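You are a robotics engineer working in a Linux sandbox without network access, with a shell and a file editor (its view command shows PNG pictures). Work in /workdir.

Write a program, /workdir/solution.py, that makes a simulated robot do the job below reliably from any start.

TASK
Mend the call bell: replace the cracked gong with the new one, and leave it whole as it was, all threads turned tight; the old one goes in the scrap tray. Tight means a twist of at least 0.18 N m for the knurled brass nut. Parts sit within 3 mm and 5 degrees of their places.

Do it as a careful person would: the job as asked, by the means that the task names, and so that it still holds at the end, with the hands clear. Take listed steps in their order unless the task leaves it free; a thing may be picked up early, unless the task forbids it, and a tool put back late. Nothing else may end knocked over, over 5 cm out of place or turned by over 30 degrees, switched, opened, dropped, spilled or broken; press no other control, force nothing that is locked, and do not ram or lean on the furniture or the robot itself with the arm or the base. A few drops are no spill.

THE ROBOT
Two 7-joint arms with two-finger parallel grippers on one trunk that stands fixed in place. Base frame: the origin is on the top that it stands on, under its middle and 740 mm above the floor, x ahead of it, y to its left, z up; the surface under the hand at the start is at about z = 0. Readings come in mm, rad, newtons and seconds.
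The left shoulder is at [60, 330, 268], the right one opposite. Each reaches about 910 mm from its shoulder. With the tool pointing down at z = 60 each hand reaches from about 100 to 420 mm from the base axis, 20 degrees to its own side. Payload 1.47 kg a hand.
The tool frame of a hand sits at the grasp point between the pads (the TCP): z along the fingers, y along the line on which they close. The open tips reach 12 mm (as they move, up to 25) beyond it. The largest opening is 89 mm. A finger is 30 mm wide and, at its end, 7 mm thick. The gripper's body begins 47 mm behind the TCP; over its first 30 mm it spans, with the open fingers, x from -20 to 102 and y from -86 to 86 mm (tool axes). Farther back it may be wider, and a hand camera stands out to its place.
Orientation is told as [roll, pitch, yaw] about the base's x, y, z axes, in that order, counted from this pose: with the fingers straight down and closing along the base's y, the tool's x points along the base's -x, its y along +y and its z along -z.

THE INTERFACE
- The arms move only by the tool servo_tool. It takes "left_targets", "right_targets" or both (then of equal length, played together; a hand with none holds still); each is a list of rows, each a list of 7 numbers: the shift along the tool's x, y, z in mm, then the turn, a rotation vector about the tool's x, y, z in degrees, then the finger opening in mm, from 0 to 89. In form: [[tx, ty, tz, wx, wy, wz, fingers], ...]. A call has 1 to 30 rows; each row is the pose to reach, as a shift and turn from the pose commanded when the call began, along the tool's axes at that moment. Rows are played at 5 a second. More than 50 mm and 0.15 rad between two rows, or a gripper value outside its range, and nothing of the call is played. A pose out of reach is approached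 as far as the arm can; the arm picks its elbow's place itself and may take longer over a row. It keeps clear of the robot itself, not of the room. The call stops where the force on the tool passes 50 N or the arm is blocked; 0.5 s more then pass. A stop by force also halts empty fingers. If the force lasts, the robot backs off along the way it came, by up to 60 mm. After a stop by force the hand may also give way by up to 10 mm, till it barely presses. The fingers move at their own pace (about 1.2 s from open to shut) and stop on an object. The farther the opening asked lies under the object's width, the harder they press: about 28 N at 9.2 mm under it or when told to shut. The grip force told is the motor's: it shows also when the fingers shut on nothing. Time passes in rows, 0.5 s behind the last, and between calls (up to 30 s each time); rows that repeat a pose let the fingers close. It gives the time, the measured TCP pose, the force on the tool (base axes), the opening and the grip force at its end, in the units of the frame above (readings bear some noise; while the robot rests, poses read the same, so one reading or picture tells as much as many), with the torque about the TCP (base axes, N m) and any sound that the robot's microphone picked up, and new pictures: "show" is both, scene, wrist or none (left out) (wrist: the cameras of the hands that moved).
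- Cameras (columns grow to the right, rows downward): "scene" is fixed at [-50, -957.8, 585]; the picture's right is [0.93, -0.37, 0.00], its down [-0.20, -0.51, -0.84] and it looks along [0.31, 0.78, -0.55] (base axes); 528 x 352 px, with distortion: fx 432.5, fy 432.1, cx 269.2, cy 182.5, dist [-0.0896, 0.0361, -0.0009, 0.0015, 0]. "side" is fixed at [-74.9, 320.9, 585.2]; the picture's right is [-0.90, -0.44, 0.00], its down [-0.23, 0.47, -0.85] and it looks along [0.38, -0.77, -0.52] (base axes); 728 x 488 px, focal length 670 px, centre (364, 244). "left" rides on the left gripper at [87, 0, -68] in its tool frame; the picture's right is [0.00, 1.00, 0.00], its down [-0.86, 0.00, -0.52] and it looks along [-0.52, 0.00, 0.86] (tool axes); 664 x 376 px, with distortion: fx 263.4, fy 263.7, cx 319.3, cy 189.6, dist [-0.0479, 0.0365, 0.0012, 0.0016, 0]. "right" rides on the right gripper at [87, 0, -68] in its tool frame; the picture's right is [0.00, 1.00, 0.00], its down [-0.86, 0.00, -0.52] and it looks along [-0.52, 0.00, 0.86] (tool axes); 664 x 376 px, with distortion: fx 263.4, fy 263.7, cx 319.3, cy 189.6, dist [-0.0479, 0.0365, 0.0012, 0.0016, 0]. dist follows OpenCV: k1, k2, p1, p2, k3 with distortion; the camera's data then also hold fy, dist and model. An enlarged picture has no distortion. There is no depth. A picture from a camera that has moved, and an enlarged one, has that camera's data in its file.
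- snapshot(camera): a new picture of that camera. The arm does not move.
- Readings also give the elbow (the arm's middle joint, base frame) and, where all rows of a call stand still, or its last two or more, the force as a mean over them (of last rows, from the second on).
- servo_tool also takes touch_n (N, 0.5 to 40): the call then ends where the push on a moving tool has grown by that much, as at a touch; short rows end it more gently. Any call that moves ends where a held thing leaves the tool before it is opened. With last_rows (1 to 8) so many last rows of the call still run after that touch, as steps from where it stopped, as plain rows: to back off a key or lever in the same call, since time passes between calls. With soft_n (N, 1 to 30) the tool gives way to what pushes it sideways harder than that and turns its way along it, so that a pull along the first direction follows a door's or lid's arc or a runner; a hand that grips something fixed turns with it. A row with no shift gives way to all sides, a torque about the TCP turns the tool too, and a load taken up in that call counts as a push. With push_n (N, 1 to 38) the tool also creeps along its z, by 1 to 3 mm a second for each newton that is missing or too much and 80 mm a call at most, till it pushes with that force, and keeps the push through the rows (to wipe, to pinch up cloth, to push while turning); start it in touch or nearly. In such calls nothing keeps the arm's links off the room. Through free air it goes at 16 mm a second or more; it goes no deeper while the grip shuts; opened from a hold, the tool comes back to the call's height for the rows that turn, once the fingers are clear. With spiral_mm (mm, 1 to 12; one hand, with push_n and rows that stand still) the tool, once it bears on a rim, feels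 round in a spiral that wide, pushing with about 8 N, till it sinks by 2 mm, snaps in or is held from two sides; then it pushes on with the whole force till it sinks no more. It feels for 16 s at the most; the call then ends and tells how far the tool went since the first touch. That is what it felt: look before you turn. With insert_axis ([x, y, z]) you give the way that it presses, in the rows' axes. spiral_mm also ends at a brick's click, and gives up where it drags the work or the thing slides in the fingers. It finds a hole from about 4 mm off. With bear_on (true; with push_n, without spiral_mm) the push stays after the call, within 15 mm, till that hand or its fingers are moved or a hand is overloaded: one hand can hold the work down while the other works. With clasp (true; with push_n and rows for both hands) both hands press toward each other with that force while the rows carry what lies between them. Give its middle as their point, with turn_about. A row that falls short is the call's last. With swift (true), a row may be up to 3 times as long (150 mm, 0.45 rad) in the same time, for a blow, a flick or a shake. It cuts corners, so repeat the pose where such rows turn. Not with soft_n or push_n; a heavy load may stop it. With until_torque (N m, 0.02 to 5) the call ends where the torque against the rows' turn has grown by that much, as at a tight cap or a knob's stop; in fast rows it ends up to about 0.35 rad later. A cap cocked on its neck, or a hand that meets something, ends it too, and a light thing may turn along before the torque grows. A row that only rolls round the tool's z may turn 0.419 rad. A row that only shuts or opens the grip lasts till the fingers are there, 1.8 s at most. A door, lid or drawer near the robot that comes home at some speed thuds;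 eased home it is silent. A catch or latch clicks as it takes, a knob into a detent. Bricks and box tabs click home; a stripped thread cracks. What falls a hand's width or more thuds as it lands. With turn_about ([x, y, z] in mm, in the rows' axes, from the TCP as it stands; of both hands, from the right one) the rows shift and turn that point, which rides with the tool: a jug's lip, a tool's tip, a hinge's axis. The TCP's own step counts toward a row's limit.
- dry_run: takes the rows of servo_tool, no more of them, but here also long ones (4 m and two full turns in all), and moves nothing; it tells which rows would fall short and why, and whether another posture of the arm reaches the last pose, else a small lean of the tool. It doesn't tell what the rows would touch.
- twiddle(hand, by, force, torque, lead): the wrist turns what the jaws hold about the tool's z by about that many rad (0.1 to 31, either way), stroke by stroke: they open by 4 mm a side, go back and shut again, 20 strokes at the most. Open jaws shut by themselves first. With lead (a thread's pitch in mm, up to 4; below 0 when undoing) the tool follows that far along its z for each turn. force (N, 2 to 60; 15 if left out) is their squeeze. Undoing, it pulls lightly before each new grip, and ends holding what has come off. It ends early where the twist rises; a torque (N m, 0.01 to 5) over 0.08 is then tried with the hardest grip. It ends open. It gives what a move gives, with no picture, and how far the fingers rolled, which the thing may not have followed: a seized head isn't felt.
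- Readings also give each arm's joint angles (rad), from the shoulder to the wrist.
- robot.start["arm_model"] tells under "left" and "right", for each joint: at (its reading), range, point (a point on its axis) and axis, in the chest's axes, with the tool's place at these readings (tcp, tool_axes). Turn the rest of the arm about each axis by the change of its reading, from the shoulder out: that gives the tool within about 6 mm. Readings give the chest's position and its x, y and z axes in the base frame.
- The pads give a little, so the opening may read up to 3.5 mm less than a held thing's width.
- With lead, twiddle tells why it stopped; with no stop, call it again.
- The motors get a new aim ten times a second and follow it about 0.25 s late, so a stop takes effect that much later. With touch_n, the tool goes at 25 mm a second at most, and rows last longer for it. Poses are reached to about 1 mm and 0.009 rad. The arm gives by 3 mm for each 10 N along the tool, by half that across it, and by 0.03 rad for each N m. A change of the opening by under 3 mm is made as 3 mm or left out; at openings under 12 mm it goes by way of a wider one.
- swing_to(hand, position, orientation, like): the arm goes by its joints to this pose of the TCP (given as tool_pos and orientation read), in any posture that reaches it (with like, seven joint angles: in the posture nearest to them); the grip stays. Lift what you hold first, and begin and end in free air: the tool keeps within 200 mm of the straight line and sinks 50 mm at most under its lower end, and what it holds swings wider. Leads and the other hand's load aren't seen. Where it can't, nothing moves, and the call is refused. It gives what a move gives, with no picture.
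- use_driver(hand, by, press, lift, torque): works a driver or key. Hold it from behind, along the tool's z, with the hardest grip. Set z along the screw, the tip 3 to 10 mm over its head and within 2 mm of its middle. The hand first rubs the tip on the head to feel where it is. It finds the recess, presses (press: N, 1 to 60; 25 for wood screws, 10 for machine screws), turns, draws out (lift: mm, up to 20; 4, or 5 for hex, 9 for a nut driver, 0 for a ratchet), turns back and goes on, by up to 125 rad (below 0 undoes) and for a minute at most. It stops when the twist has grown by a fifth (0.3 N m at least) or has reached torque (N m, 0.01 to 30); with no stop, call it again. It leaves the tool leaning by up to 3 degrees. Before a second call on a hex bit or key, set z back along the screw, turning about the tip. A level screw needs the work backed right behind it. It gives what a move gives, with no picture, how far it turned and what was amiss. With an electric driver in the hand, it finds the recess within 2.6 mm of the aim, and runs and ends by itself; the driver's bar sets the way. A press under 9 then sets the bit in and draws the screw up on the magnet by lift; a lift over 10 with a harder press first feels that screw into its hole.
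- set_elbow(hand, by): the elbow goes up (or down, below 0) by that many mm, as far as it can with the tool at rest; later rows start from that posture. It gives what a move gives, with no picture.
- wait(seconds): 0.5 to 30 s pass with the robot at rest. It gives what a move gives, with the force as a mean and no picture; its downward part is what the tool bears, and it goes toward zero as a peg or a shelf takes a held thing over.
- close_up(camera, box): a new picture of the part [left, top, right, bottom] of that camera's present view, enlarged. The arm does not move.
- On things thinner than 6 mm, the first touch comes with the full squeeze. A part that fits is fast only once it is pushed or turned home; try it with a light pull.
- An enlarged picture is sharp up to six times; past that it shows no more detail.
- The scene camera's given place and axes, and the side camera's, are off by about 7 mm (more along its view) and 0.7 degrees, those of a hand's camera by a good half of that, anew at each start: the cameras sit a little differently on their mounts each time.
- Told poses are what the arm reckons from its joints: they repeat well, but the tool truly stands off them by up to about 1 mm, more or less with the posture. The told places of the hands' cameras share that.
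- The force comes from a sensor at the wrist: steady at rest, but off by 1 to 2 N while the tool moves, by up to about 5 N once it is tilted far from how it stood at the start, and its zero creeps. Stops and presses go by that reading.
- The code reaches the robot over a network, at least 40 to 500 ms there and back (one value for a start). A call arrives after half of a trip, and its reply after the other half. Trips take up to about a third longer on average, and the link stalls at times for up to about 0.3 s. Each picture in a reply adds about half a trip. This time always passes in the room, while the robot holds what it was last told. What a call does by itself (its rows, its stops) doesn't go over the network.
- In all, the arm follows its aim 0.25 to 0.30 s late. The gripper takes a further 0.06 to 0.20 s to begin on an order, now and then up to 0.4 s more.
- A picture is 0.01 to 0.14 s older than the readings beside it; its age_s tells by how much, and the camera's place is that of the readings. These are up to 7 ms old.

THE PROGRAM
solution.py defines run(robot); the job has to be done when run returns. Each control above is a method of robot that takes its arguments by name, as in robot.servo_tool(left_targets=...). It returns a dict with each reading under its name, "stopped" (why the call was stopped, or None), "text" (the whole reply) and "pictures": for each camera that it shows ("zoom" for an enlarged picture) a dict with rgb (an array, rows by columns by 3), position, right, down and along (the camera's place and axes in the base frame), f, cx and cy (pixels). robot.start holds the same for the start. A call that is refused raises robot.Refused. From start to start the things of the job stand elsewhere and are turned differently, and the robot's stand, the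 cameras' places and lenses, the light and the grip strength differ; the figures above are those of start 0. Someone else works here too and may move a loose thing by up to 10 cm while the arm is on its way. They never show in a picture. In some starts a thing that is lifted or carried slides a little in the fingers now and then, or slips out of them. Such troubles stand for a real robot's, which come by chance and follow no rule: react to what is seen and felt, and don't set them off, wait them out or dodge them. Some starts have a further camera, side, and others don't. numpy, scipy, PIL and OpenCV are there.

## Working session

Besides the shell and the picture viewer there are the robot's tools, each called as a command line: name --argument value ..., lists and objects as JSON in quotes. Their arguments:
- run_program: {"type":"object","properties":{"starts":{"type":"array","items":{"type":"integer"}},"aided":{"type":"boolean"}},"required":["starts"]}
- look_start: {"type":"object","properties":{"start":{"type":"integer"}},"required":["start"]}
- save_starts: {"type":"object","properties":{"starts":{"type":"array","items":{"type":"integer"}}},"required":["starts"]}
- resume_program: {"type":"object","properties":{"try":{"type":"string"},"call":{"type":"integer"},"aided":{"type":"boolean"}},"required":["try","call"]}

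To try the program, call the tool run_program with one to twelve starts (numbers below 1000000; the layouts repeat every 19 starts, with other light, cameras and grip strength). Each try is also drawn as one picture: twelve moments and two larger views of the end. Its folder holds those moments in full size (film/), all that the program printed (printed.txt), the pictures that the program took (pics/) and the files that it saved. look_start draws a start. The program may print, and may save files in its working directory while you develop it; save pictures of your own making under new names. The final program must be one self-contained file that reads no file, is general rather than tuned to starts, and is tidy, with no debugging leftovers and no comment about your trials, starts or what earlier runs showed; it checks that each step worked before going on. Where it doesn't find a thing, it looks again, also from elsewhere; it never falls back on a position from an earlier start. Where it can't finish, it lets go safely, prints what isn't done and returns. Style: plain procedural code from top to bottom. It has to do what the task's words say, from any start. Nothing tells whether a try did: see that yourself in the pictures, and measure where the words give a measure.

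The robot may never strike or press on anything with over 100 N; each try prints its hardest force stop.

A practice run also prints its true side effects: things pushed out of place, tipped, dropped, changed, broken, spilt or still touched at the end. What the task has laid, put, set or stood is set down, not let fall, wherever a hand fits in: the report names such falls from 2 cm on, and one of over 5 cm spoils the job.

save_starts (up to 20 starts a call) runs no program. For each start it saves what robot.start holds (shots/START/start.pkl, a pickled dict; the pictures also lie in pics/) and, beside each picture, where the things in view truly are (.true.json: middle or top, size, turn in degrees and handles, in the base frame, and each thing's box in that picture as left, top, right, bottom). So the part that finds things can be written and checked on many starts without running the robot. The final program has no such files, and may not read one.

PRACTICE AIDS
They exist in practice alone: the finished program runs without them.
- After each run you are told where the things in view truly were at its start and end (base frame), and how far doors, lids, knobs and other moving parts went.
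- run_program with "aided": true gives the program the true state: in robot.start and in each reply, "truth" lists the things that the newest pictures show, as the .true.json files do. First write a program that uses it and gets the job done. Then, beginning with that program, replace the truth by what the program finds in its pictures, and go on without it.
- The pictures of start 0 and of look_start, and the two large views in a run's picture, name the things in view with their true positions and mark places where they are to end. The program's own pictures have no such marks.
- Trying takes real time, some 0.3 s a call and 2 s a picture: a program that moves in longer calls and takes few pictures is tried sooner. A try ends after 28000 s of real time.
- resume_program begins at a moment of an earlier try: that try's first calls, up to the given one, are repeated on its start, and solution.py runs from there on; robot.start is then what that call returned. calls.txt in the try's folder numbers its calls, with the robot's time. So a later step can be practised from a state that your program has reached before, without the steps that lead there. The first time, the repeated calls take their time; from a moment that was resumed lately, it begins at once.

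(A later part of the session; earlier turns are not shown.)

```bash
cd /workdir && sed -n 1,420p dev/m_job.py
```

```text
# ---------------------------------------------------------------- room for the hands

def hand_boxes(opening):
    """Boxes, as x, y and z ranges in the tool's axes, round one of the hand's two like halves."""
    half, tip = opening / 2, tip_length(opening)
    finger = [(-15, 15, half, half + 7, tip - 16, tip), (-15, 15, half, half + 14, tip - 45, tip - 16),
              (-15, 15, half, half + 42, -70, tip - 48)]
    gripper = [(-22, 22, -50, 50, -85, -47), (-37, 37, -50, 50, -150, -88), (-58, -30, -20, 20, -130, -87)]
    camera, wrist = (40, 102, -14, 14, -92, -55), (-45, 45, -45, 45, -290, -160)
    return np.reshape([*finger, *gripper, camera, wrist], (-1, 3, 2))


def hand_points(pose, opening):
    """Points that fill a hand at that pose."""
    grids = [np.meshgrid(*[np.linspace(low, high, int((high - low) / 13) + 2) for low, high in box])
             for box in hand_boxes(opening)]
    points = np.vstack([np.stack(grid, axis=3).reshape(-1, 3) for grid in grids])
    return pose[:3] + np.vstack([points, points * [1, -1, 1]]) @ attitude(*pose[3:]).T


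def in_tray(job, places, margin):
    """Whether the places lie within the tray's rim, by that margin."""
    sides = np.diff(job["tray"][:3], axis=0)
    lengths = np.linalg.norm(sides, axis=1)
    offsets = np.abs((places[..., :2] - job["tray"].mean(axis=0)) @ sides.T) / lengths
    return np.all(offsets < lengths / 2 - margin, axis=-1)


def map_clutter(job, views):
    """Points for all that is neither bare table nor part of the job; the wider, the higher."""
    points = ground(job["bell"], 480, 5.0, 0.0)
    bare = np.any([sample(colours(view)["table"], project(view, points)) > 0.5 for view in views], axis=0)
    bare |= np.linalg.norm(points[..., :2] - job["bell"], axis=2) < 62
    bare |= np.linalg.norm(points - job["loose"]["new gong"][:3], axis=2) < 42
    bare |= in_tray(job, points, -15)
    height = 11.0 * ndimage.distance_transform_edt(~bare)
    return np.vstack([points[(height > z) & (height < z + 65)] + z * UP for z in range(2, 260, 10)])


def obstacles(job, loose, extra=()):
    """Points of the clutter, the tray and the loose parts named, with further ones."""
    rim = np.linspace(job["tray"], np.roll(job["tray"], 1, axis=0), 30).reshape(-1, 2)
    points = [job["clutter"], *extra]
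    points += [np.column_stack([rim, np.full(len(rim), z)]) for z in np.linspace(2, TRAY_RIM, 5)]
    points += [solid(PARTS[name]["shape"], job["loose"][name]) for name in loose]
    return np.vstack(points)


def bell_points(job):
    shapes = [("base", 0), ("post", 0)] + [(PARTS[name]["shape"], z) for name, z in job["post"].items()]
    return np.vstack([solid(shape, upright(job["bell"], z)) for shape, z in shapes])


def clearance(points, boxes, pose):
    """The room, up to 30 mm, between the points and boxes that ride with the hand; below 0 they overlap."""
    local = (points - pose[:3]) @ attitude(*pose[3:])
    local[:, 1] = np.abs(local[:, 1])
    near = local[(np.abs(local[:, 0] - 20) < 115) & (local[:, 1] < 115), None]
    beyond = np.maximum(boxes[..., 0] - near, near - boxes[..., 1])
    gaps = np.linalg.norm(np.maximum(beyond, 0), axis=2) + np.minimum(beyond.max(axis=2), 0)
    return gaps.min(initial=30)


def setback(job, pose):
    """A cost for each earlier try near this pose that did not work."""
    return 25 * sum(np.all(np.abs(pose - tried) < [12, 12, 12, 14, 6]) for tried in job["tried"])


def best_pose(job, options, points, boxes, wish, least):
    """The reachable one of (cost, pose) with the lowest cost; too little room adds to that."""
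    hand = job["worker"]
    queue = [(cost + setback(job, pose), index, False) for index, (cost, pose) in enumerate(options)]
    heapq.heapify(queue)
    asked = 0
    while queue and asked < 60:
        cost, index, roomy = heapq.heappop(queue)
        pose = options[index][1]
        if roomy:
            make_room(job, pose)
            if in_reach(job, hand, high_way(job, pose)):
                print("CHOSE", round(cost, 1), pose.round(1), round(clearance(points, boxes, pose), 1))  # DEV
                return pose
            asked += 1
            continue
        angle = arm_bearing(job, hand, pose)
        cramped = apart(wrist_of(pose), shoulder(job, hand)) < 212
        wrist_straight = attitude(*pose[3:])[:2, 2] @ heading(angle) > 0.43
        if not cramped and not wrist_straight and abs(pose[3] - angle) < ROLL_LIMIT + 10:
            room = clearance(points, boxes, pose)
            if room > least:
                heapq.heappush(queue, (cost + max(wish - room, 0) + (16 / (room + 3)) ** 2, index, True))
    need(False, "the hand finds no room within reach")


def azimuths_at(job, place, spacing=15):
    """The azimuths that the worker's wrist allows over a place."""
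    return arm_bearing(job, job["worker"], place) + np.arange(-ROLL_LIMIT, ROLL_LIMIT + 1, spacing)


# ---------------------------------------------------------------- looking for things

def wide_view(job):
    hand = job["worker"]
    return view_of(job["robot"].snapshot(camera=hand)["pictures"][hand], job["mount"])


def close_view(job, point, radius):
    """An enlarged view from the worker's camera of all within that radius of a point."""
    hand, start = job["worker"], {"now": job["robot"].start}
    view = view_of(start["now"]["pictures"][hand], job["mount"])
    in_tool = (point - reading(job, hand, "tool_pos")) @ tool_axes(job, hand)
    as_at_start = reading(start, hand, "tool_pos") + tool_axes(start, hand) @ in_tool
    size = np.array(view["tone"].shape[1::-1])
    half = np.clip(radius * scale_at(view, as_at_start), 32, size[1] / 2)
    middle = np.clip(project(view, as_at_start), half, size - half)
    box = [int(v) for v in (*(middle - half), *(middle + half))]
    return view_of(job["robot"].close_up(camera=hand, box=box)["pictures"]["zoom"], job["mount"])


def lookouts(job, place, height=280):
    """Take the worker's camera to high places on several sides of a place, one after another."""
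    hand = job["worker"]
    centre = shoulder(job, hand)
    angle = np.clip(arm_bearing(job, hand, place) * outward(hand), -55, 100) * outward(hand)
    over = centre + np.clip(apart(place, centre), 215, 330) * heading(angle)
    side = 1 if pose_of(job, hand)[3] > angle else -1
    for rise, roll, tilt in ((0, 110 * side, 0), (40, 0, 25), (0, -110 * side, 0)):
        travel(job, [*over, height + rise, angle + roll, tilt], 89)
        yield


def find_bell(job):
    """Find the bell with all cameras, draw the arms in and give each its role."""
    robot = job["robot"]
    views = [view_of(picture, job["mount"]) for picture in robot.start["pictures"].values()]
    for angle in (None, 10, 60):
        for hand in ("left", "right"):
            pose = pose_of(job, hand)
            rest = rest_pose(job, hand, angle * outward(hand) if angle else arm_bearing(job, hand, pose))
            go(job, hand, [raised(pose, rest[2]), rest + [0, 0, 0, 0, 20]], 89, pause=1)
            views.append(view_of(robot.snapshot(camera=hand)["pictures"][hand], job["mount"]))
            go(job, hand, [rest], HOLD_OPENING)
        job["bell"] = spot_bell(views, [300, 0], 750)
        if job["bell"] is not None:
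            job["worker"], job["holder"] = ("right", "left") if job["bell"][1] < 0 else ("left", "right")
            return
    need(False, "the bell is not in sight")


def respot_bell(job, view):
    """Find the bell anew in a wide view, or else from the lookouts."""
    place = spot_bell([view], job["bell"], 170)
    if place is None:
        place = spot_bell([wide_view(job) for _ in lookouts(job, job["bell"])], job["bell"], 300)
    need(place is not None, "the bell is not in sight")
    job["bell"] = place


def check_bell(job, share):
    """Measure the bell's place from where the worker is; return whether it was seen there."""
    view = close_view(job, np.append(job["bell"], 30.0), 68)
    seen = trace(view, "base", upright(job["bell"], 0), 9)
    print("BELL", seen["pose"][:2].round(2), round(seen["share"], 2), round(seen["swell"], 2))  # DEV
    if seen["share"] < share or abs(seen["swell"]) > 1:
        return False
    job["bell"] = seen["pose"][:2]
    return True


def hover_over_bell(job, azimuth, opening=None):
    for _ in range(3):
        travel(job, [*job["bell"], TRAVEL_Z, azimuth, 0], opening)
        if check_bell(job, 0.5):
            return
        respot_bell(job, wide_view(job))
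    need(False, "the bell's outline is unclear")


def find_tray(job):
    for place in (job["tray"].mean(axis=0), job["bell"]):
        for _ in lookouts(job, place):
            corners = spot_tray(wide_view(job), place, 400)
            if corners is not None:
                job["tray"] = corners
                return
    need(False, "the scrap tray is not in sight")


def search_places(job, first):
    """A place, and then places all round the worker's shoulder."""
    hand = job["worker"]
    return [first] + [shoulder(job, hand) + 330 * heading(angle * outward(hand)) for angle in (0, -55, 70)]


def locate(job, name):
    """Search for a part, on the table and on the bell, and note how it lies."""
    part, before = PARTS[name], job["last seen"].get(name, upright(job["bell"], 0))
    refuted = list(job["loose"].values())
    for place in search_places(job, before):
        views = [wide_view(job) for _ in lookouts(job, place)]
        patches = (spot(views, part["shape"], part["colour"], place, 480, crowded=0.4)
                   + spot(views, part["shape"], part["colour"], job["bell"], 45 + part["width"],
                          np.arange(17.0, 90, 10), crowded=0.9))
        print("PATCHES", [(round(s, 2), p.round().tolist()) for s, p in sorted(patches, key=lambda p: -p[0])[:5]])  # DEV
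        patches.append((1.5, np.append(job["bell"], part["seat"] + part["height"] / 2)))
        for _, point in sorted(patches, key=lambda patch: -patch[0])[:5]:
            if any(np.linalg.norm(point - other[:3]) < 14 for other in refuted):
                continue
            close = [close_view(job, point, part["width"] / 2 + 26) for _ in lookouts(job, point, 190)]
            pose = fit_lie(close, name, point)
            if pose is None:
                refuted.append(point)
                continue
            floor = TRAY_FLOOR if in_tray(job, pose, 10) else 0.0
            gap = solid(part["shape"], pose)[:, 2].min() - floor
            if gap < 5 or (pose[4] % 90 == 0 and apart(pose, job["bell"]) > 50 and gap < 10):
                pose[2] -= gap
            if name in FACES_ALIKE and attitude(*pose[3:])[:, 2] @ attitude(*before[3:])[:, 2] < -0.5:
                pose = turned_over(name, pose)
            if apart(pose, job["bell"]) < 9 and pose[4] < 15:
                job["post"][name] = pose[2]
            else:
                job["loose"][name] = pose
            return
    need(False, f"the {name} is not in sight")


def see_loose(job, name, reach):
    """Measure a loose part's place anew; forget it, and return False, if it is not there."""
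    part, pose = PARTS[name], job["loose"].pop(name)
    view = close_view(job, on_axis(pose, part["height"] / 2), part["width"] / 2 + reach + 10)
    seen = trace(view, part["shape"], pose, reach)
    print("SEEN", name, seen["pose"].round(2), round(seen["share"], 2), round(seen["swell"], 2))  # DEV
    job["last seen"][name] = pose
    if seen["share"] > 0.55 and abs(seen["swell"]) < 0.9:
        job["loose"][name] = seen["pose"]
    return name in job["loose"]


def see_on_post(job, name):
    """Measure the top part's height on the post; forget it, and return False, if it is not there."""
    part, pose = PARTS[name], upright(job["bell"], job["post"].pop(name))
    view = close_view(job, on_axis(pose, part["height"] / 2), part["width"] / 2 + 16)
    facing = np.append(heading(pose_of(job, job["worker"])[3]), 0)
    seen = trace(view, part["shape"], pose, 6, normal=facing)
    print("POST", name, (seen["pose"] - upright(job["bell"], part["seat"]))[:3].round(2), round(seen["share"], 2), round(seen["swell"], 2))  # DEV
    job["last seen"][name] = pose
    if seen["share"] > 0.4 and abs(seen["swell"]) < 0.9 and apart(seen["pose"], pose) < 3:
        job["post"][name] = seen["pose"][2]
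    return name in job["post"]


def survey(job):
    """Calibrate the worker's camera on the bell, and map what stands round it."""
    wide, close = [], []
    job["mount"] = np.zeros(6)
    for _ in lookouts(job, job["bell"]):
        wide.append(wide_view(job))
        place = spot_bell(wide[-1:], job["bell"], 170)
        job["bell"] = job["bell"] if place is None else place
        close.append(close_view(job, np.append(job["bell"], 25.0), 68))
    angle = arm_bearing(job, job["worker"], job["bell"])
    side = 1 if pose_of(job, job["worker"])[3] > angle else -1
    for roll in (120, 0, -120):
        travel(job, [*job["bell"], 140, angle + roll * side, 0])
        respot_bell(job, wide_view(job))
        close.append(close_view(job, np.append(job["bell"], 25.0), 68))
    job["mount"], job["bell"] = calibrate(close, job["bell"])
    wide = [remounted(view, job["mount"]) for view in wide]
    for place in search_places(job, job["bell"])[1:] + [None]:
        trays = [spot_tray(view, job["bell"], 480) for view in wide]
        trays = [corners for corners in trays if corners is not None]
        if trays:
            break
        need(place is not None, "the scrap tray is not in sight")
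        wide += [wide_view(job) for _ in lookouts(job, place)]
    job["tray"] = max(trays, key=lambda corners: cv2.contourArea(corners.astype(np.float32)))
    gongs = spot(wide, "gong", "brass", job["bell"], 450, heights=(10.0,))
    if gongs and gongs[0][0] > 1.2:
        job["loose"]["new gong"] = upright(gongs[0][1], 0)
    else:
        locate(job, "new gong")
    job["clutter"] = map_clutter(job, wide)
    print("SURVEY", job["mount"].round(2), job["bell"].round(2), job["loose"], [round(g[0], 2) for g in gongs[:3]], job["tray"].mean(axis=0))  # DEV


# ---------------------------------------------------------------- holding the base down

def holding_pose(job, lane, back, height):
    """The holder lying toward the bell, its lower finger corners that far before the post."""
    corner = np.append(job["bell"] - back * heading(lane), height)
    tcp = corner + attitude(lane, HOLD_TILT) @ [15, 0, -tip_length(HOLD_OPENING)]
    return np.array([*tcp, lane, HOLD_TILT])


def lane_room(job, lane, loose):
    points, boxes = obstacles(job, loose), hand_boxes(HOLD_OPENING)
    return [min(clearance(points, boxes, holding_pose(job, azimuth, back, height))
                for back, height in ((10, 11), (20, 11), (45, 35))) for azimuth in lane]


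def choose_lane(job, loose):
    """Choose the way along which the holder comes to the bell; return the room that it has."""
    holder, skews = job["holder"], np.arange(18, 55, 3)
    lanes = arm_bearing(job, holder, job["bell"]) - skews * outward(holder)
    rooms = lane_room(job, lanes, loose)
    costs = [setback(job, holding_pose(job, lane, 0, 0)) / 5 for lane in lanes]
    best = np.argmax(np.minimum(rooms, 14) - 0.05 * np.abs(skews - 27) - costs)
    angle = arm_bearing(job, job["worker"], job["bell"])
    job["lane"] = lanes[best]
    job["azimuth"] = angle + np.clip(wrap(lanes[best] - angle), -ROLL_LIMIT, ROLL_LIMIT)
    print("LANE", np.round(rooms, 1).tolist(), skews[best], round(job["lane"]), round(job["azimuth"]))  # DEV
    return rooms[best]


def step_aside(job):
    travel(job, [*(job["bell"] + 60 * heading(job["lane"])), 200, job["azimuth"], 0])


def press_base(job, back, force):
    """Bear on the base by degrees; lift off, and return False, if the fingers lose their width."""
    hand = job["holder"]
    idle = reading(job, hand, "force")
    target = holding_pose(job, job["lane"], back, 4)
    touched = move(job, hand, [target], step=1.0, touch_n=3)
    need(touched and pose_of(job, hand)[2] - target[2] < 13, "the holding hand missed the base")
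    for count in range(14):
        push, width = reading(job, hand, "force") - idle, float(reading(job, hand, "gripper_width"))
        if abs(width - HOLD_OPENING - 1) > 5:
            break
        if push[2] > force - 1.5 and np.linalg.norm(push[:2]) < max(3, 0.5 * count):
            return True
        job["opening"][hand] = width + 0.3
        nudge(job, hand, [*(0.15 * push[:2]), np.clip(0.6 * (push[2] - force), -2.5, 2.5)], rows=4, pause=0)
    nudge(job, hand, 20 * UP, rows=3, pause=0)
    move(job, hand, [holding_pose(job, job["lane"], back, 22)], HOLD_OPENING + 8, pause=2)
    set_fingers(job, hand, HOLD_OPENING)
    return False


def hold_base(job, back, force):
    """Press the base on the table with the holder's fingers, one on each side of the gong."""
    hand = job["holder"]
    if job["way back"]:
        return
    choose_lane(job, job["loose"])
    hover_over_bell(job, job["azimuth"], 80)
    step_aside(job)
    lane = job["lane"]
    job["tried"].append(holding_pose(job, lane, 0, 0))
    pan = -outward(hand) * np.radians(arm_bearing(job, hand, job["bell"]))
    low = posture_for(job, hand, holding_pose(job, lane, 60, 100),
                      np.array([pan, 0.3, 0, 2.2, 2.4, 0.7, -2.6]))
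    # The wrist is turned over by its joints, high up: a straight move would swing the elbow out.
    for joints in ([low[0], -0.6, 0, 2.8, 0, 0.3, 0], [low[0], -0.6, 0, 2.8, low[4], 0.3, low[6]], low):
        job["way back"].append(reading(job, hand, "joint angles"))
        swing(job, hand, joints)
    need(check_bell(job, 0.35), "the bell has moved")
    go(job, hand, [holding_pose(job, lane, 50, 55)], HOLD_OPENING, step=15)
    go(job, hand, [holding_pose(job, lane, 45, 35), holding_pose(job, lane, back, 22)],
       step=5, pause=2, touch_n=6)
    need(any(press_base(job, back, force) for _ in range(4)), "the base is not held down")
    job["tried"].pop()


def release_base(job):
    hand = job["holder"]
    if not job["way back"]:
        return
    step_aside(job)
    pose = pose_of(job, hand)
    if pose[2] < 110:
        back = np.array([*-heading(pose[3]), 0, 0, 0])
        move(job, hand, [raised(pose, pose[2] + 25)], HOLD_OPENING + 6, step=5)
        move(job, hand, [raised(pose + 35 * back, 70), raised(pose + 45 * back, 122)], step=15)
    while job["way back"]:
        swing(job, hand, job["way back"][-1])
        job["way back"].pop()


# ---------------------------------------------------------------- taking and setting down

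def grasp_pose(name, lie, azimuth, tilt=0.0, aside=0.0):
    """The hand with its pads on a part's straight wall and its tips just clear of what is below."""
    part = PARTS[name]
    point = on_axis(lie, 5.0)
    point[2] = max(solid(part["shape"], lie, 30.0)[:, 2].min(), point[2] - 9)
    along = np.clip(aside - 0.75 * tilt, -10, 10)
    point[2] += 2.2 + 0.8 * (15 + along * np.sign(tilt)) * abs(heading(tilt)[1])
    tcp = point - attitude(azimuth, tilt) @ [along, 0, tip_length(part["width"])]
    return np.array([*tcp, azimuth, tilt])


def tilt_to_right(name, lie, azimuth, tilt):
    """The tilt of the hand that sets a part upright when it was taken at this azimuth and tilt."""
    righting = tilt - lie[4] * np.sign(heading(azimuth - lie[3])[0])
    return wrap(2 * righting) / 2 if name in EITHER_WAY_UP else wrap(righting)


def setting_tilt(righting):
    """The tilt at which the hand lets a part go so that it tips upright, or else lies on its side."""
    turns = ((0, 31), (-90, 8), (90, 8), (-180, 31), (180, 31))
    return next(np.clip(righting + turn, -36, 54) for turn, tipping in turns
                if -36 - tipping < righting + turn < 54 + tipping)


def grasp_options(job, name):
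    """Ways to take a loose part, as (cost, pose); a toppled one is best taken along its axis."""
    lie, here, options = job["loose"][name], pose_of(job, job["worker"]), []
    for azimuth in lie[3] + 15 * np.round((azimuths_at(job, lie) - lie[3]) / 15):
        askew = abs(heading(azimuth - lie[3])[1] * heading(lie[4])[1])
        for tilt in (0, -8, 8, -16, 16, -24, 24, -36, 36, 54):
            righting = tilt_to_right(name, lie, azimuth, tilt)
            setting = setting_tilt(righting)
            cost = 0.02 * abs(azimuth - here[3]) + 0.4 * abs(tilt) + 120 * min(askew, 0.5)
            cost += 60 * abs(round((righting - setting) / 90))
            options += [(cost + 0.4 * abs(aside) + 0.01 * aside * (setting - tilt),
                         grasp_pose(name, lie, azimuth, tilt, aside))
```

```bash
cd /workdir && sed -n 420,881p dev/m_job.py
```

```text
                         grasp_pose(name, lie, azimuth, tilt, aside))
                        for aside in ((0, -14, 14) if abs(tilt) < 10 else (0,))]
    return options


def close_on(job, name, tolerance=2.5):
    width = set_fingers(job, job["worker"], 0)
    need(abs(width - PARTS[name]["width"]) < tolerance, f"the fingers did not close on the {name}")


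def note_held(job, name, lie):
    """Remember where the part is in the hand."""
    hand = job["worker"]
    pose = pose_of(job, hand)
    middle = (on_axis(lie, PARTS[name]["height"] / 2) - pose[:3]) @ tool_axes(job, hand) * [1, 0, 1]
    square = lie[4] == 0 and abs(pose[4]) < 3
    job["held"] = dict(name=name, middle=middle, square=square and abs(middle[0]) < 1.5,
                       tilt=0.0 if square else tilt_to_right(name, lie, *pose[3:]))
    job["loose"].pop(name, None)
    job["post"].pop(name, None)
    print("HELD", job["held"])  # DEV


def held_pose(job):
    hand, held = job["worker"], job["held"]
    pose = pose_of(job, hand) - [0, 0, 0, 0, held["tilt"]]
    pose[:3] += tool_axes(job, hand) @ held["middle"]
    return np.array([*on_axis(pose, -PARTS[held["name"]]["height"] / 2), *pose[3:]])


def lift(job):
    """Lift the held part straight up, near the post till it is over the plunger."""
    hand, name = job["worker"], job["held"]["name"]
    pose = pose_of(job, hand)
    near_post = apart(pose, job["bell"]) < PARTS[name]["width"] / 2 + 20
    height = max(PLUNGER_TOP + 33, pose[2]) if near_post else pose[2] + 8
    need(not feel_to(job, hand, height, 5, 6), f"the {name} does not lift off")


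def pick_up(job, name):
    """Take a loose part; return False, with the hand clear, if it is not where it was."""
    hand, part, lie = job["worker"], PARTS[name], job["loose"][name]
    opening = part["width"] + FINGER_PLAY
    points = obstacles(job, set(job["loose"]) - {name}, [bell_points(job)])
    grasp = best_pose(job, grasp_options(job, name), points, hand_boxes(opening), 12, -2) - lie
    job["tried"].append(lie + grasp)
    travel(job, raised(lie + grasp, max(TRAVEL_Z, (lie + grasp)[2] + 45)), opening)
    if not see_loose(job, name, 9):
        return False
    go(job, hand, [raised(job["loose"][name] + grasp, pose_of(job, hand)[2])])
    for over in (35, 0):
        pose = job["loose"][name] + grasp
        touched = move(job, hand, [raised(pose, pose[2] + over)], step=5, pause=2, touch_n=4)
        if touched or not see_loose(job, name, 4):
            feel_to(job, hand, pose_of(job, hand)[2] + 35, 5, 10)
            return False
    settle(job, hand, job["loose"][name] + grasp)
    close_on(job, name, 17 if lie[4] % 180 else 2.5)
    note_held(job, name, job["loose"][name])
    lift(job)
    job["tried"].pop()
    return True


def placing_pose(job, place, floor, azimuth):
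    """The hand that stands the held part on a level, upright or else on its side."""
    held, part = job["held"], PARTS[job["held"]["name"]]
    tilt = setting_tilt(held["tilt"])
    lie = np.array([0, 0, 0, azimuth, tilt - held["tilt"]])
    height = on_axis(lie, part["height"] / 2)[2] - solid(part["shape"], lie, 180.0)[:, 2].min()
    tcp = np.array([place[0], place[1], floor + height]) - attitude(azimuth, tilt) @ held["middle"]
    on_finger_tips = floor + np.abs(heading(tilt)) @ [tip_length(part["width"]), 15]
    return raised([*tcp, azimuth, tilt], on_finger_tips)


def let_go(job):
    """Open the fingers and draw the hand straight up."""
    hand = job["worker"]
    job["held"] = None
    width = reading(job, hand, "gripper_width")
    if width > job["opening"][hand] + 3:
        set_fingers(job, hand, width + 13)
    pose = pose_of(job, hand)
    go(job, hand, [raised(pose, TRAVEL_Z)], step=20, pause=2)


def set_down(job, pose, floor):
    """Lower the held part till it stands; return whether it is then seen standing upright."""
    hand, name = job["worker"], job["held"]["name"]
    job["tried"].append(pose)
    travel(job, raised(pose, pose[2] + 38))
    touched = feel_to(job, hand, pose[2] + 10, 5, 3) or feel_to(job, hand, pose[2] - 8, 1.5, 2)
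    need(touched and pose_of(job, hand)[2] - pose[2] < 12, f"the {name} came down on something else")
    lie = job["last seen"][name] = held_pose(job)
    let_go(job)
    job["tried"].pop()
    if abs(lie[4]) > 15:
        return False
    job["loose"][name] = upright(lie, floor)
    return see_loose(job, name, 7)


def park(job):
    """Set the held part on a free spot of the table near the bell."""
    hand, held = job["worker"], job["held"]
    part, here = PARTS[held["name"]], pose_of(job, hand)
    taken = [bell_points(job)]
    if "nut" in job["post"]:  # What is parked later is back on the post before the holder returns.
        taken.append(hand_points(holding_pose(job, job["lane"], 15, 12), HOLD_OPENING))
    points = obstacles(job, job["loose"], taken)
    tall = cKDTree(job["clutter"][job["clutter"][:, 2] > 40, :2])
    in_hand = (solid(part["shape"], held_pose(job)) - here[:3]) @ tool_axes(job, hand)
    boxes = np.array([*hand_boxes(part["width"] + FINGER_PLAY), np.percentile(in_hand, [0, 100], axis=0).T])
    stance = placing_pose(job, [0, 0], 0, 0)
    options = []
    for distance in range(85, 330, 15):
        for angle in range(-100, 101, 10) if job["way back"] else range(0, 360, 10):
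            place = job["bell"] + distance * heading(job["lane"] + angle)
            if apart(place, shoulder(job, hand)) < 222 or in_tray(job, place, 0):
                continue
            detour = 0.05 * (distance + apart(place, here)) + 0.3 * max(95 - tall.query(place)[0], 0)
            for azimuth in azimuths_at(job, place, 30):
                if job["way back"] and abs(wrap(azimuth - job["lane"])) > 45:
                    continue
                pose = np.array([*(place + stance[0] * heading(azimuth)), stance[2], azimuth, stance[4]])
                options.append((detour + 0.06 * abs(azimuth - here[3]), pose))
    return set_down(job, best_pose(job, options, points, boxes, 26, 2), 0.0)


# ---------------------------------------------------------------- taking the bell apart

def reach_on_post(job, name, azimuth):
    """Bring the open fingers round a part on the post."""
    hand = job["worker"]
    pose = grasp_pose(name, upright(job["bell"], job["post"][name]), azimuth)
    go(job, hand, [raised(pose, pose_of(job, hand)[2])], PARTS[name]["width"] + FINGER_PLAY, pause=2)
    go(job, hand, [pose], step=5, pause=2, touch_n=5)
    need(check_bell(job, 0.3) and apart(job["bell"], pose) < FINGER_PLAY / 2, "the bell has moved")
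    settle(job, hand, np.array([*job["bell"], *pose[2:]]))


def grip_on_post(job, name, azimuth):
    """Close the fingers on a part on the post; return the wrist's force and twist before that."""
    hand = job["worker"]
    reach_on_post(job, name, azimuth)
    idle = reading(job, hand, "force"), reading(job, hand, "ft_torque")[2]
    close_on(job, name)
    return idle


def pull_cap(job):
    hand = job["worker"]
    hold_base(job, 10, 18)
    hover_over_bell(job, job["azimuth"], PARTS["cap"]["width"] + FINGER_PLAY)
    idle, _ = grip_on_post(job, "cap", job["azimuth"])
    start, height = pose_of(job, hand)[2], job["post"]["cap"]
    for _ in range(12):
        nudge(job, hand, 2 * UP, rows=2)
        if pose_of(job, hand)[2] > start + 7:
            break
    need(reading(job, hand, "gripper_width") > 15, "the fingers slid off the cap")
    need(idle[2] - reading(job, hand, "force")[2] < 6, "the cap does not come off")
    note_held(job, "cap", upright(job["bell"], height + pose_of(job, hand)[2] - start))


def turn_nut(job, step, limit):
    """Turn the nut by one stroke or up to a twist; return the greatest twist on the way."""
    hand, greatest = job["worker"], 0.0
    _, idle = grip_on_post(job, "nut", job["azimuth"] + 18 * np.sign(step))
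    for _ in range(36 // abs(step)):
        nudge(job, hand, roll=step, rows=2)
        greatest = max(greatest, np.sign(step) * (reading(job, hand, "ft_torque")[2] - idle))
        if greatest > limit:
            break
    set_fingers(job, hand, PARTS["nut"]["width"] + FINGER_PLAY)
    print("TWIST", round(greatest, 3))  # DEV
    return greatest


def take_resting_nut(job):
    """Take the nut off the thread's end; let go, and return False, if the bell hangs on it."""
    hand = job["worker"]
    idle, _ = grip_on_post(job, "nut", job["azimuth"])
    nudge(job, hand, 4 * UP, rows=4)
    print("WEIGHT", idle[2] - reading(job, hand, "force")[2])  # DEV
    if idle[2] - reading(job, hand, "force")[2] < 3:
        note_held(job, "nut", upright(job["bell"], job["post"]["nut"] + 4))
        return True
    nudge(job, hand, -4 * UP, rows=4)
    set_fingers(job, hand, PARTS["nut"]["width"] + FINGER_PLAY)
    return False


def unscrew_nut(job):
    hand, opening = job["worker"], PARTS["nut"]["width"] + FINGER_PLAY
    if job["post"]["nut"] < THREAD_START - 2:
        hold_base(job, 20, 14)
        hover_over_bell(job, job["azimuth"], opening)
        need(any(turn_nut(job, -4, 0.6) < 0.1 for _ in range(6)), "the nut does not come loose")
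        release_base(job)
        hover_over_bell(job, job["azimuth"], opening)
    elif take_resting_nut(job):
        return
    reach_on_post(job, "nut", job["azimuth"])
    under_tcp = pose_of(job, hand)[2] - job["post"]["nut"]
    stopped = None
    while not stopped and pose_of(job, hand)[2] - under_tcp < THREAD_START + 5:
        stopped = call(job, "twiddle", hand=hand, by=-31, force=25, lead=-THREAD_PITCH)["stopped"]
    need("come off" in (stopped or ""), "the nut does not come off")
    close_on(job, "nut")
    note_held(job, "nut", upright(pose_of(job, hand), pose_of(job, hand)[2] - under_tcp))


def fetch(job, name):
    """Get a part into the hand, wherever it is."""
    for _ in range(4):
        if name in job["post"]:
            hover_over_bell(job, job["azimuth"], PARTS[name]["width"] + FINGER_PLAY)
            if not see_on_post(job, name):
                continue
            if job["post"][name] < PARTS[name]["seat"] + (3.5 if "gong" in name or name == "collar" else 1):
                job["post"][name] = PARTS[name]["seat"]
            if name == "cap":
                pull_cap(job)
            elif name == "nut":
                unscrew_nut(job)
            else:
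                grip_on_post(job, name, job["azimuth"])
                note_held(job, name, upright(job["bell"], job["post"][name]))
            job["held"]["square"] = False
            lift(job)
            return
        release_base(job)
        if name not in job["loose"]:
            locate(job, name)
        if name in job["loose"] and pick_up(job, name):
            return
    need(False, f"the {name} is not where it was seen")


def put_aside(job, name):
    """Stand a part upright on a free spot; one that lies wrongly takes several turns of the hand."""
    for _ in range(5):
        fetch(job, name)
        if park(job):
            return
    need(False, f"the {name} does not stand upright")


def clear_lane(job):
    """Move loose parts away if they leave the holder no way to the bell."""
    if choose_lane(job, job["loose"]) > 7:
        return
    room = choose_lane(job, [])
    for name in list(job["loose"]):
        if name != "cracked gong" and lane_room(job, [job["lane"]], [name])[0] < min(room, 7):
            put_aside(job, name)


def scrap_gong(job):
    hand, name = job["worker"], "cracked gong"
    find_tray(job)
    fetch(job, name)
    middle = job["tray"].mean(axis=0)
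    options = [(0.03 * abs(azimuth - pose_of(job, hand)[3]), placing_pose(job, middle, TRAY_FLOOR, azimuth))
               for azimuth in azimuths_at(job, middle)]
    points = obstacles(job, job["loose"], [bell_points(job)])
    pose = best_pose(job, options, points, hand_boxes(PARTS[name]["width"] + FINGER_PLAY), 10, -2)
    if not set_down(job, pose, TRAY_FLOOR):
        locate(job, name)
    find_tray(job)
    need(name in job["loose"] and in_tray(job, job["loose"][name], 26), "the cracked gong is not in the tray")


# ---------------------------------------------------------------- putting the bell together

def azimuth_over_bell(job):
    """The azimuth nearest to the worker's present one that its wrist allows over the bell."""
    allowed = azimuths_at(job, job["bell"])
    return np.clip(pose_of(job, job["worker"])[3], allowed[0], allowed[-1])


def held_square(job):
    """Whether the picture shows the held part where the fingers took it."""
    hand, held = job["worker"], job["held"]
    part, pose = PARTS[held["name"]], held_pose(job)
    view = close_view(job, on_axis(pose, part["height"] / 2), part["width"] / 2 + 14)
    seen = trace(view, part["shape"], pose, 3)
    slide = (seen["pose"] - pose)[:3] @ tool_axes(job, hand)
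    print("INHAND", held["name"], slide.round(2), round(seen["share"], 2), round(seen["swell"], 2))  # DEV
    if seen["share"] < 0.62 or np.linalg.norm(slide) > 1.8:
        return False
    held["middle"] = held["middle"] + slide * [0.5, 1, 0]
    return True


def thread_on(job, name, height, slack):
    """Take a part squarely and lower it over the post till its foot is at about that height."""
    hand = job["worker"]
    for _ in range(6):
        fetch(job, name)
        if job["held"]["square"]:
            break
        park(job)
    need(job["held"], f"the {name} cannot be taken squarely")
    azimuth = azimuth_over_bell(job)
    travel(job, placing_pose(job, job["bell"], PLUNGER_TOP + 12, azimuth))
    if not check_bell(job, 0.35):
        respot_bell(job, wide_view(job))
        need(False, "the bell has moved")
    need(held_square(job), f"the {name} has slid in the fingers")
    settle(job, hand, placing_pose(job, job["bell"], PLUNGER_TOP + 4, azimuth))
    target = placing_pose(job, job["bell"], height, azimuth)
    for hop in range(12):
        feel_to(job, hand, target[2] - 4, 2, 3)
        print("LANDED", name, (pose_of(job, hand) - target)[:3].round(2))  # DEV
        if name == "nut" and pose_of(job, hand)[2] < target[2] - 2:
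            job["held"]["tilt"] = 180.0
            need(False, "the thread does not take the nut this way up")
        if pose_of(job, hand)[2] < target[2] + slack:
            job["post"][name], job["held"] = height, None
            return
        nudge(job, hand, 2.5 * UP)
        check_bell(job, 0.6)
        target = placing_pose(job, job["bell"], height, azimuth)
        aim = target[:2] + 0.45 * np.sqrt(hop) * heading(137.5 * hop)
        nudge(job, hand, [*(aim - pose_of(job, hand)[:2]), 0.5])
    need(False, f"the {name} does not go down the post")


def seated(job, name, tolerance):
    """Let go of a part on the post; return whether it is then seen on its seat."""
    let_go(job)
    hover_over_bell(job, azimuth_over_bell(job), PARTS[name]["width"] + FINGER_PLAY)
    need(see_on_post(job, name), f"the {name} is not on the post")
    if abs(job["post"][name] - PARTS[name]["seat"]) > tolerance:
        return False
    job["post"][name] = PARTS[name]["seat"]
    return True


def fit_loose(job, name):
    thread_on(job, name, PARTS[name]["seat"], 6)
    need(seated(job, name, 3.5), f"the {name} is not on its seat")


def screw_nut(job):
    hand = job["worker"]
    thread_on(job, "nut", THREAD_START, 1.3)
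    set_fingers(job, hand, PARTS["nut"]["width"] + FINGER_PLAY)
    for _ in range(2):
        reach_on_post(job, "nut", azimuth_over_bell(job))
        left = (job["post"]["nut"] - PARTS["nut"]["seat"] + 1) / THREAD_PITCH * 2 * np.pi
        while left > 0.5:
            reply = call(job, "twiddle", hand=hand, by=min(left, 31), force=25, lead=THREAD_PITCH,
                         torque=0.08)
            left = 0 if reply["stopped"] else left - max(float(reply["fingers rolled"]), 1)
        if seated(job, "nut", 1.5):
            return
    need(False, "the nut does not run down the thread")


def tighten_nut(job):
    clear_lane(job)
    hold_base(job, 20, 13)
    hover_over_bell(job, job["azimuth"], PARTS["nut"]["width"] + FINGER_PLAY)
    twists = []
    while len(twists) < 7 and sum(twist > TWIST_FIRM for twist in twists) < 2:
        twists.append(turn_nut(job, 3, TWIST_AIM))
    release_base(job)
    need(sorted(twists)[-2] > TWIST_LEAST, "the nut is not tight")


def fit_cap(job):
    """Set the cap on the plunger and press it home with the shut finger tips."""
    hand = job["worker"]
    job["snapped"] = False
    thread_on(job, "cap", PARTS["cap"]["seat"] + 1, 2)
    need(seated(job, "cap", 3), "the cap is not on the plunger")
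    top = PARTS["cap"]["seat"] + PARTS["cap"]["height"] + tip_length(0)
    set_fingers(job, hand, 0)
    settle(job, hand, np.array([*job["bell"], top + 7, pose_of(job, hand)[3], 0]))
    idle = reading(job, hand, "force")
    feel_to(job, hand, top - 2, 1, 4)
    for _ in range(15):
        push = reading(job, hand, "force") - idle
        if job["snapped"] or push[2] > 38 or pose_of(job, hand)[2] < top - 6:
            break
        nudge(job, hand, [*(0.12 * push[:2]), -1.5], rows=2)
    nudge(job, hand, 20 * UP, rows=3)
    need(seated(job, "cap", 1.5) and job["snapped"], "the cap does not snap home")


# ---------------------------------------------------------------- the job

def free_hands(job):
    """Put down what the worker holds and get both hands clear of the bell."""
    hand = job["worker"]
    if not hand:
        return
    if job["held"]:
        name = job["held"]["name"]
        job["last seen"][name] = held_pose(job)
        if attempt(job, lift):
            attempt(job, park)
        if job["held"]:
            feel_to(job, hand, 20, 4, 3)
        job["loose"].pop(name, None)
    let_go(job)
    release_base(job)


def attempt(job, step, *arguments):
    """Do a step; return whether it worked."""
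    try:
        step(job, *arguments)
        return True
    except (RuntimeError, ValueError, job["robot"].Refused) as trouble:
        print(f"Trouble: {trouble}.")
        dev_trouble(job)  # DEV
        return False


def withdraw(job):
    hand = job["worker"]
    if hand:
        travel(job, rest_pose(job, hand, arm_bearing(job, hand, job["bell"])))


def run(robot):
    job = {
        "robot": robot, "now": dict(robot.start), "arms": robot.start["arm_model"],
        "worker": None, "holder": None, "opening": {"left": 89, "right": 89}, "mount": np.zeros(6),
        "post": {name: part["seat"] for name, part in PARTS.items() if name != "new gong"},
        "loose": {}, "held": None, "last seen": {}, "tried": [], "way back": [], "snapped": False,
    }
    steps = [
        ("find the bell", find_bell),
        ("survey the table", survey),
        ("clear the way to the bell", clear_lane),
        ("take off the cap", put_aside, "cap"),
        ("take off the nut", put_aside, "nut"),
        ("take off the collar", put_aside, "collar"),
        ("put the cracked gong in the scrap tray", scrap_gong),
        ("fit the new gong", fit_loose, "new gong"),
        ("fit the collar", fit_loose, "collar"),
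        ("screw on the nut", screw_nut),
        ("tighten the nut", tighten_nut),
        ("press on the cap", fit_cap),
    ]
    for index, (_, *step) in enumerate(steps):
        if dev_step(job, index, step[0], step[1:]): continue  # DEV
        for _ in range(6):
            if attempt(job, *step):
                break
            attempt(job, free_hands)
        else:
            attempt(job, withdraw)
            print("Not done: " + "; ".join(left[0] for left in steps[index:]) + ".")
            return
    attempt(job, withdraw)
    print("The bell is mended and the cracked gong is in the scrap tray.")
```

```bash
cd /workdir && cat dev/m_vision.py; ls runs/056_start229 runs/056_start229/pics | head -80; cat runs/056_start229/printed.txt
```

```text
# ---------------------------------------------------------------- reading pictures

def remounted(view, mount):
    """The view with its camera shifted and turned by a correction of its mount."""
    return {**view, "place": view["place"] + view["axes"] @ mount[:3],
            "axes": view["axes"] @ Rotation.from_rotvec(mount[3:], degrees=True).as_matrix()}


def view_of(picture, mount):
    """A picture without distortion, in logarithmic tones, with its camera."""
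    image = picture["rgb"]
    focal, middle = picture["f"], np.array([picture["cx"], picture["cy"]])
    if picture.get("dist") is not None:
        lens = np.array([[focal, 0, middle[0]], [0, picture["fy"], middle[1]], [0, 0, 1]])
        plain = lens.copy()
        plain[1, 1] = focal
        maps = cv2.initUndistortRectifyMap(lens, np.array(picture["dist"], float), None, plain,
                                           image.shape[1::-1], cv2.CV_32FC1)
        image = cv2.remap(image, *maps, cv2.INTER_LINEAR, borderMode=cv2.BORDER_REPLICATE)
    axes = np.column_stack([picture["right"], picture["down"], picture["along"]])
    view = {"tone": np.log(cv2.GaussianBlur(image.astype(np.float32), (0, 0), 1.0) + 12),
            "focal": focal, "middle": middle, "place": np.array(picture["position"]), "axes": axes}
    return remounted(view, mount)


def project(view, points):
    local = (points - view["place"]) @ view["axes"]
    return view["middle"] + view["focal"] * local[..., :2] / np.maximum(local[..., 2:], 1.0)


def scale_at(view, point):
    """Pixels to the mm."""
    return view["focal"] / max((point[:3] - view["place"]) @ view["axes"][:, 2], 1.0)


def ray_through(view, pixel):
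    ray = view["axes"] @ np.append((pixel - view["middle"]) / view["focal"], 1.0)
    return ray / np.linalg.norm(ray)


def shifted(view, point, pixels, normal):
    """Where a point gets to within a plane when its image shifts by so many pixels."""
    ray = ray_through(view, project(view, point) + pixels)
    return view["place"] + ray * ((point - view["place"]) @ normal) / (ray @ normal)


def sample(image, pixels, outside=0.0):
    return cv2.remap(image.astype(np.float32, copy=False), pixels.astype(np.float32), None,
                     cv2.INTER_LINEAR, borderValue=(outside,) * 3)


def outline(view, shape, pose):
    """Evenly spaced points of a part that form its outline, and the outline's normals there."""
    points, angles = solid(shape, pose, 3.0), np.arange(0, 361, 4)
    hull = points[np.argmax(project(view, points) @ heading(angles), axis=0)]
    along = np.cumsum([0, *np.linalg.norm(np.diff(project(view, hull), axis=0), axis=1)])
    even = np.linspace(0, along[-1], 72, endpoint=False)
    *points, angles = (np.interp(even, along, values) for values in (*hull.T, angles))
    return np.column_stack(points), heading(angles).T


def contrast(view, pixels, normals):
    half = 0.75 * normals[:, None]
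    change = sample(view["tone"], pixels + half, np.nan) - sample(view["tone"], pixels - half, np.nan)
    return np.nan_to_num(np.linalg.norm(change, axis=2))


def edge_votes(view, shape, pose, reach):
    """Shifts of an outline by up to reach mm, and how well it lies on edges (0 to 1) at each."""
    span = reach * scale_at(view, pose)
    steps = np.linspace(-span, span, min(2 * int(span / 1.5) + 3, 81))
    shifts = np.stack(np.meshgrid(steps, steps), axis=2).reshape(-1, 2)
    points, normals = outline(view, shape, pose)
    strength = contrast(view, project(view, points)[:, None] + shifts, normals)
    return shifts, np.sqrt(np.minimum(4 * strength, 1)).mean(axis=0)


def trace(view, shape, pose, reach, normal=UP, slack=0.03):
    """Fit a part's outline to the picture, moving its foot within a plane.

    share is how much of the outline was found, swell how much wider it is than it should be.
    """
    pose, scale = np.array(pose, float), scale_at(view, pose)
    shifts, votes = edge_votes(view, shape, pose, reach)
    pose[:3] = shifted(view, pose[:3], shifts[np.argmax(votes)], normal)
    swell = 0.0
    for window in (0.8 + slack * SHAPES[shape][0][0], 0.8, 0.6):
        offsets = swell + np.linspace(-1, 1, 41) * max(window * scale, 2.5)
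        points, normals = outline(view, shape, pose)
        pixels, points = project(view, points), points - pose[:3]
        terms = np.column_stack([normals, np.ones(len(normals))])
        strength = contrast(view, pixels[:, None] + offsets[:, None] * normals[:, None], normals)
        peak = strength.max(axis=1)
        crest = np.maximum(strength - 0.7 * peak[:, None], 0) + 1e-9
        gaps = crest @ offsets / crest.sum(axis=1)
        seen = (peak > 0.05) & (peak > 1.2 * strength[:, [0, -1]].max(axis=1))
        if seen.sum() < 12:
            return {"pose": pose, "share": 0.0, "swell": 0.0}
        fit = least_squares(lambda x: np.append((terms @ x - gaps)[seen], x[2]), np.zeros(3),
                            loss="soft_l1", f_scale=max(0.1 * scale, 0.3))
        pose[:3], swell = shifted(view, pose[:3], fit.x[:2], normal), fit.x[2]
    seen &= np.abs(terms @ fit.x - gaps) < max(0.5 * scale, 1.0)
    return {"pose": pose, "share": seen.mean(), "swell": swell / scale, "points": points[seen],
            "normals": normals[seen], "edges": (pixels + gaps[:, None] * normals)[seen]}


def colours(view):
    """Masks of the bare table and of the parts' colours, judged against the table's grey."""
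    tone = view["tone"]
    smooth = cv2.GaussianBlur(tone, (0, 0), 1.2)
    slope = np.sqrt(sum(np.sum(part ** 2, axis=2) for part in np.gradient(smooth, axis=(0, 1))))
    regions, _ = ndimage.label(ndimage.binary_erosion(slope < 0.04))
    lit = tone[..., 1] > np.percentile(tone[..., 1], 35)
    warmth = tone[..., 0] - tone[..., 2]
    tint = tone - np.median(tone[lit & (warmth <= np.percentile(warmth[lit], 70))], axis=0)
    red, green, blue = np.moveaxis(tint, 2, 0)
    table = np.zeros(red.shape, bool)
    for label in np.flatnonzero(np.bincount(regions.ravel())[1:] > 0.005 * red.size) + 1:
        region = regions == label
        if abs(np.median((red - blue)[region])) < 0.08 and np.median(green[region]) > -0.5:
            table |= region
    table = ndimage.binary_dilation(table, iterations=3)
    around = cv2.morphologyEx(green, cv2.MORPH_CLOSE, np.ones((151, 151), np.uint8))
    crimson = (red - green > 0.35) & (red - green > 2 * (green - blue))
    brass = (green - blue > 0.35) & (red - green > 0.05) & (red - green < 0.7 * (green - blue))
    glare = (tone[..., 0] > np.log(255)) & ~table & ~crimson
    return {"table": table, "red": crimson, "brass": brass | glare,
            "dark": (green < around - 0.3) & ~crimson & ~brass & ~table,
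            "cream": (red - blue > 0.08) & (green - blue < 0.35) & (green > -0.4) & ~crimson & ~table}


def ground(centre, span, cell, height):
    """A square grid of points on a level."""
    steps = np.arange(-span, span + cell / 2, cell)
    x, y = np.meshgrid(centre[0] + steps, centre[1] + steps)
    return np.stack([x, y, np.full(x.shape, height)], axis=2)


def spot(views, shape, colour, centre, span, heights=(7.0,), crowded=0.0):
    """Patches of a part's colour and size, as (score, point), the best first.

    crowded is what is left of the score when no bare table lies round the patch.
    """
    radius = SHAPES[shape][0][0]
    points = np.array([ground(centre, span, radius / 8, height) for height in heights])
    distance = np.linalg.norm(ground([0, 0], 16, 1.0, 0.0), axis=2) / 8
    disc, ring = distance <= 0.9, np.abs(distance - 1.25 - 5 / radius) <= 0.15
    score = np.zeros(points.shape[:3])
    for view in views:
        masks = colours(view)
        for level, pixels in zip(score, project(view, points)):
            inside, beyond, bare = (
                cv2.filter2D(sample(masks[mask], pixels), -1, kernel / kernel.sum()).clip(0, 1)
                for mask, kernel in ((colour, disc), (colour, ring), ("table", ring)))
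            level += np.maximum(inside - beyond, 0) * np.maximum(np.sqrt(bare), crowded)
    peaks = (score == ndimage.maximum_filter(score, 17)) & (score > 0.2)
    return sorted(zip(score[peaks], points[peaks]), key=lambda peak: -peak[0])


def spot_bell(views, centre, span):
    """The dark disc with brass over its middle on which the views agree best, or None."""
    found = []
    for source, view in enumerate(views):
        masks = colours(view)
        to_brass = ndimage.distance_transform_edt(~(masks["brass"] | masks["red"]))
        for score, point in spot([view], "base", "dark", centre, span)[:6]:
            nut = np.append(point[:2], 58.0)
            gap = sample(to_brass, project(view, nut)[None, None], 1e3)[0, 0] / scale_at(view, nut)
            found.append((score * (1.0 if gap < 15 else 0.3), point[:2], source))
    votes = [0.01 * own + sum(max([score ** 2 for score, other, source in found
                                   if source == index and apart(other, place) < 45], default=0)
                              for index in range(len(views)))
             for own, place, _ in found]
    return found[np.argmax(votes)][1] if max(votes, default=0) > 0.15 else None


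def spot_tray(view, centre, span):
    """The corners of the red tray's rim, or None."""
    points, mask = ground(centre, span, 1.5, 0.0), colours(view)["red"]
    red = np.all([sample(mask, project(view, points + z * UP)) > 0.5 for z in (0, TRAY_RIM)], axis=0)
    blobs, count = ndimage.label(ndimage.binary_opening(red, iterations=2))
    for label in range(1, count + 1):
        box = cv2.minAreaRect(points[blobs == label][:, :2].astype(np.float32))
        filled = np.sum(blobs == label) * 1.5 ** 2 / max(box[1][0] * box[1][1], 1.0)
        if min(box[1]) > 100 and max(box[1]) < 155 and filled > 0.6:
            return cv2.boxPoints(box).astype(float)
    return None


def calibrate(views, bell):
    """The error of the hand camera's mount and the bell's place, from views all round it."""
    spread = np.array([3, 3, 4, 0.3, 0.3, 0.3])
    centres = [project(view, trace(view, "base", upright(bell, 0), 18, slack=0.06)["pose"][:3])
               for view in views]

    def centre_misfit(x):
        foot = np.append(x[6:], 0)
        return np.concatenate([x[:6] / spread] + [
            2 * (project(remounted(view, x[:6]), foot) - centre) / scale_at(view, foot)
            for view, centre in zip(views, centres)])

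    def edge_misfit(x, traces):
        misfits = [x[:6] / spread]
        for view, height, seen in traces:
            foot = np.append(x[6:], height)
            gaps = project(remounted(view, x[:6]), foot + seen["points"]) - seen["edges"]
            misfits.append(1.25 * np.sum(gaps * seen["normals"], axis=1) / scale_at(view, foot))
        return np.concatenate(misfits)

    fit = least_squares(centre_misfit, np.append(np.zeros(6), bell))
    for _ in range(3):
        mount, bell = fit.x[:6], fit.x[6:]
        traces = [(view, height, trace(remounted(view, mount), shape, upright(bell, height), 1.5))
                  for view in views for shape, height in (("base", 0.0), ("cap", 71.0))]
        traces = [entry for entry in traces if entry[2]["share"] > 0.4]
        need(len(traces) >= len(views), "the bell's outline is unclear")
        fit = least_squares(edge_misfit, fit.x, args=(traces,))
    print("CALIB", round(np.std(fit.fun[6:]) / 1.25, 2), np.round([e[2]["share"] for e in traces], 2))  # DEV
    need(np.std(fit.fun[6:]) < 0.9, "the views of the bell disagree")
    return fit.x[:6], fit.x[6:]


def match_lie(views, name, middle, lie, reach):
    """How well the views show a part with that (azimuth, tilt), and where its middle is then."""
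    part = PARTS[name]
    score, across, origins = 0.0, [], []
    for view in views:
        axis = -attitude(*lie)[:, 2]
        facing = axis @ (view["place"] - middle) / np.linalg.norm(view["place"] - middle)
        pose = np.array([*(middle - axis * part["height"] / 2), *lie])
        if name in FACES_ALIKE and facing < 0:
            pose = turned_over(name, pose)
        shifts, votes = edge_votes(view, part["shape"], pose, reach)
        if facing < -0.3 or (facing > 0.3 and name != "cap"):
            votes = votes + 0.4 * (edge_votes(view, part["shape"] + " bore", pose, reach)[1] - 0.6)
        ray = ray_through(view, project(view, middle) + shifts[np.argmax(votes)])
        score += votes.max() / len(views)
        across.append(np.eye(3) - np.outer(ray, ray))
        origins.append(across[-1] @ view["place"])
    return score, np.linalg.lstsq(np.vstack(across), np.concatenate(origins), rcond=None)[0], lie


def fit_lie(views, name, middle):
    """The pose of a part that may lie any way up near that point, or None if it is not there."""
    part = PARTS[name]
    ways = (1,) if name in FACES_ALIKE else (1, -1)
    lies = [(azimuth, tilt) for tilt in range(0, 90 * len(ways) + 1, 15)
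            for azimuth in np.linspace(0, 360, int(24 * heading(tilt)[1]) + 1, endpoint=False)]
    for reach, change in ((0.42 * part["width"], 7.0), (0.14 * part["width"], 3.5), (2, 2.0), (2, 0.0)):
        score, middle, lie = max((match_lie(views, name, middle, lie, reach) for lie in lies),
                                 key=lambda match: match[0])
        downs = [attitude(*lie) @ [np.radians(change) * a, np.radians(change) * b, way]
                 for a in (-1, 0, 1) for b in (-1, 0, 1) for way in ways]
        lies = [(bearing(down), bearing([-down[2], np.hypot(*down[:2])])) for down in downs]
    pose = np.array([*(middle + attitude(*lie)[:, 2] * part["height"] / 2), *lie])
    traces = [trace(view, part["shape"], pose, 2) for view in views]
    print("LIE", name, round(score, 2), pose.round(1), np.round([(t["share"], t["swell"]) for t in traces], 2).tolist())  # DEV
    clear = sum(seen["share"] > 0.5 and abs(seen["swell"]) < 0.3 + part["width"] / 60 for seen in traces)
    if clear < 2 or score < (0.85 if name in FACES_ALIKE else 0.75):
        return None
    if abs(wrap(4 * pose[4])) < 4 * 7:
        pose[4] = 90 * round(pose[4] / 90)
        pose[:3] += middle - on_axis(pose, part["height"] / 2)
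    return pose
runs/056_start229:
calls.txt
film
film.png
pics
printed.txt
solution.py

runs/056_start229/pics:
000_left.json
000_left.png
000_right.json
000_right.png
000_scene.json
000_scene.png
000_side.json
000_side.png
002_left.json
002_left.png
007_right.json
007_right.png
011_right.json
011_right.png
012_zoom.json
012_zoom.png
015_right.json
015_right.png
016_zoom.json
016_zoom.png
019_right.json
019_right.png
020_zoom.json
020_zoom.png
022_right.json
022_right.png
023_zoom.json
023_zoom.png
026_right.json
026_right.png
027_zoom.json
027_zoom.png
030_right.json
030_right.png
031_zoom.json
031_zoom.png
033_right.json
033_right.png
036_right.json
036_right.png
039_right.json
039_right.png
041_zoom.json
041_zoom.png
044_zoom.json
044_zoom.png
047_zoom.json
047_zoom.png
Traceback (most recent call last):
  File "solution.py", line 1435, in run
    if attempt(job, *step):
       ~~~~~~~^^^^^^^^^^^^
  File "solution.py", line 1399, in attempt
    step(job, *arguments)
    ~~~~^^^^^^^^^^^^^^^^^
  File "solution.py", line 856, in survey
    job["clutter"] = map_clutter(job, wide)
                     ~~~~~~~~~~~^^^^^^^^^^^
  File "solution.py", line 612, in map_clutter
    bare |= np.linalg.norm(points - job["loose"]["new gong"][:3], axis=2) < 42
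                                    ~~~~~~~~~~~~^^^^^^^^^^^^
KeyError: 'new gong'
```

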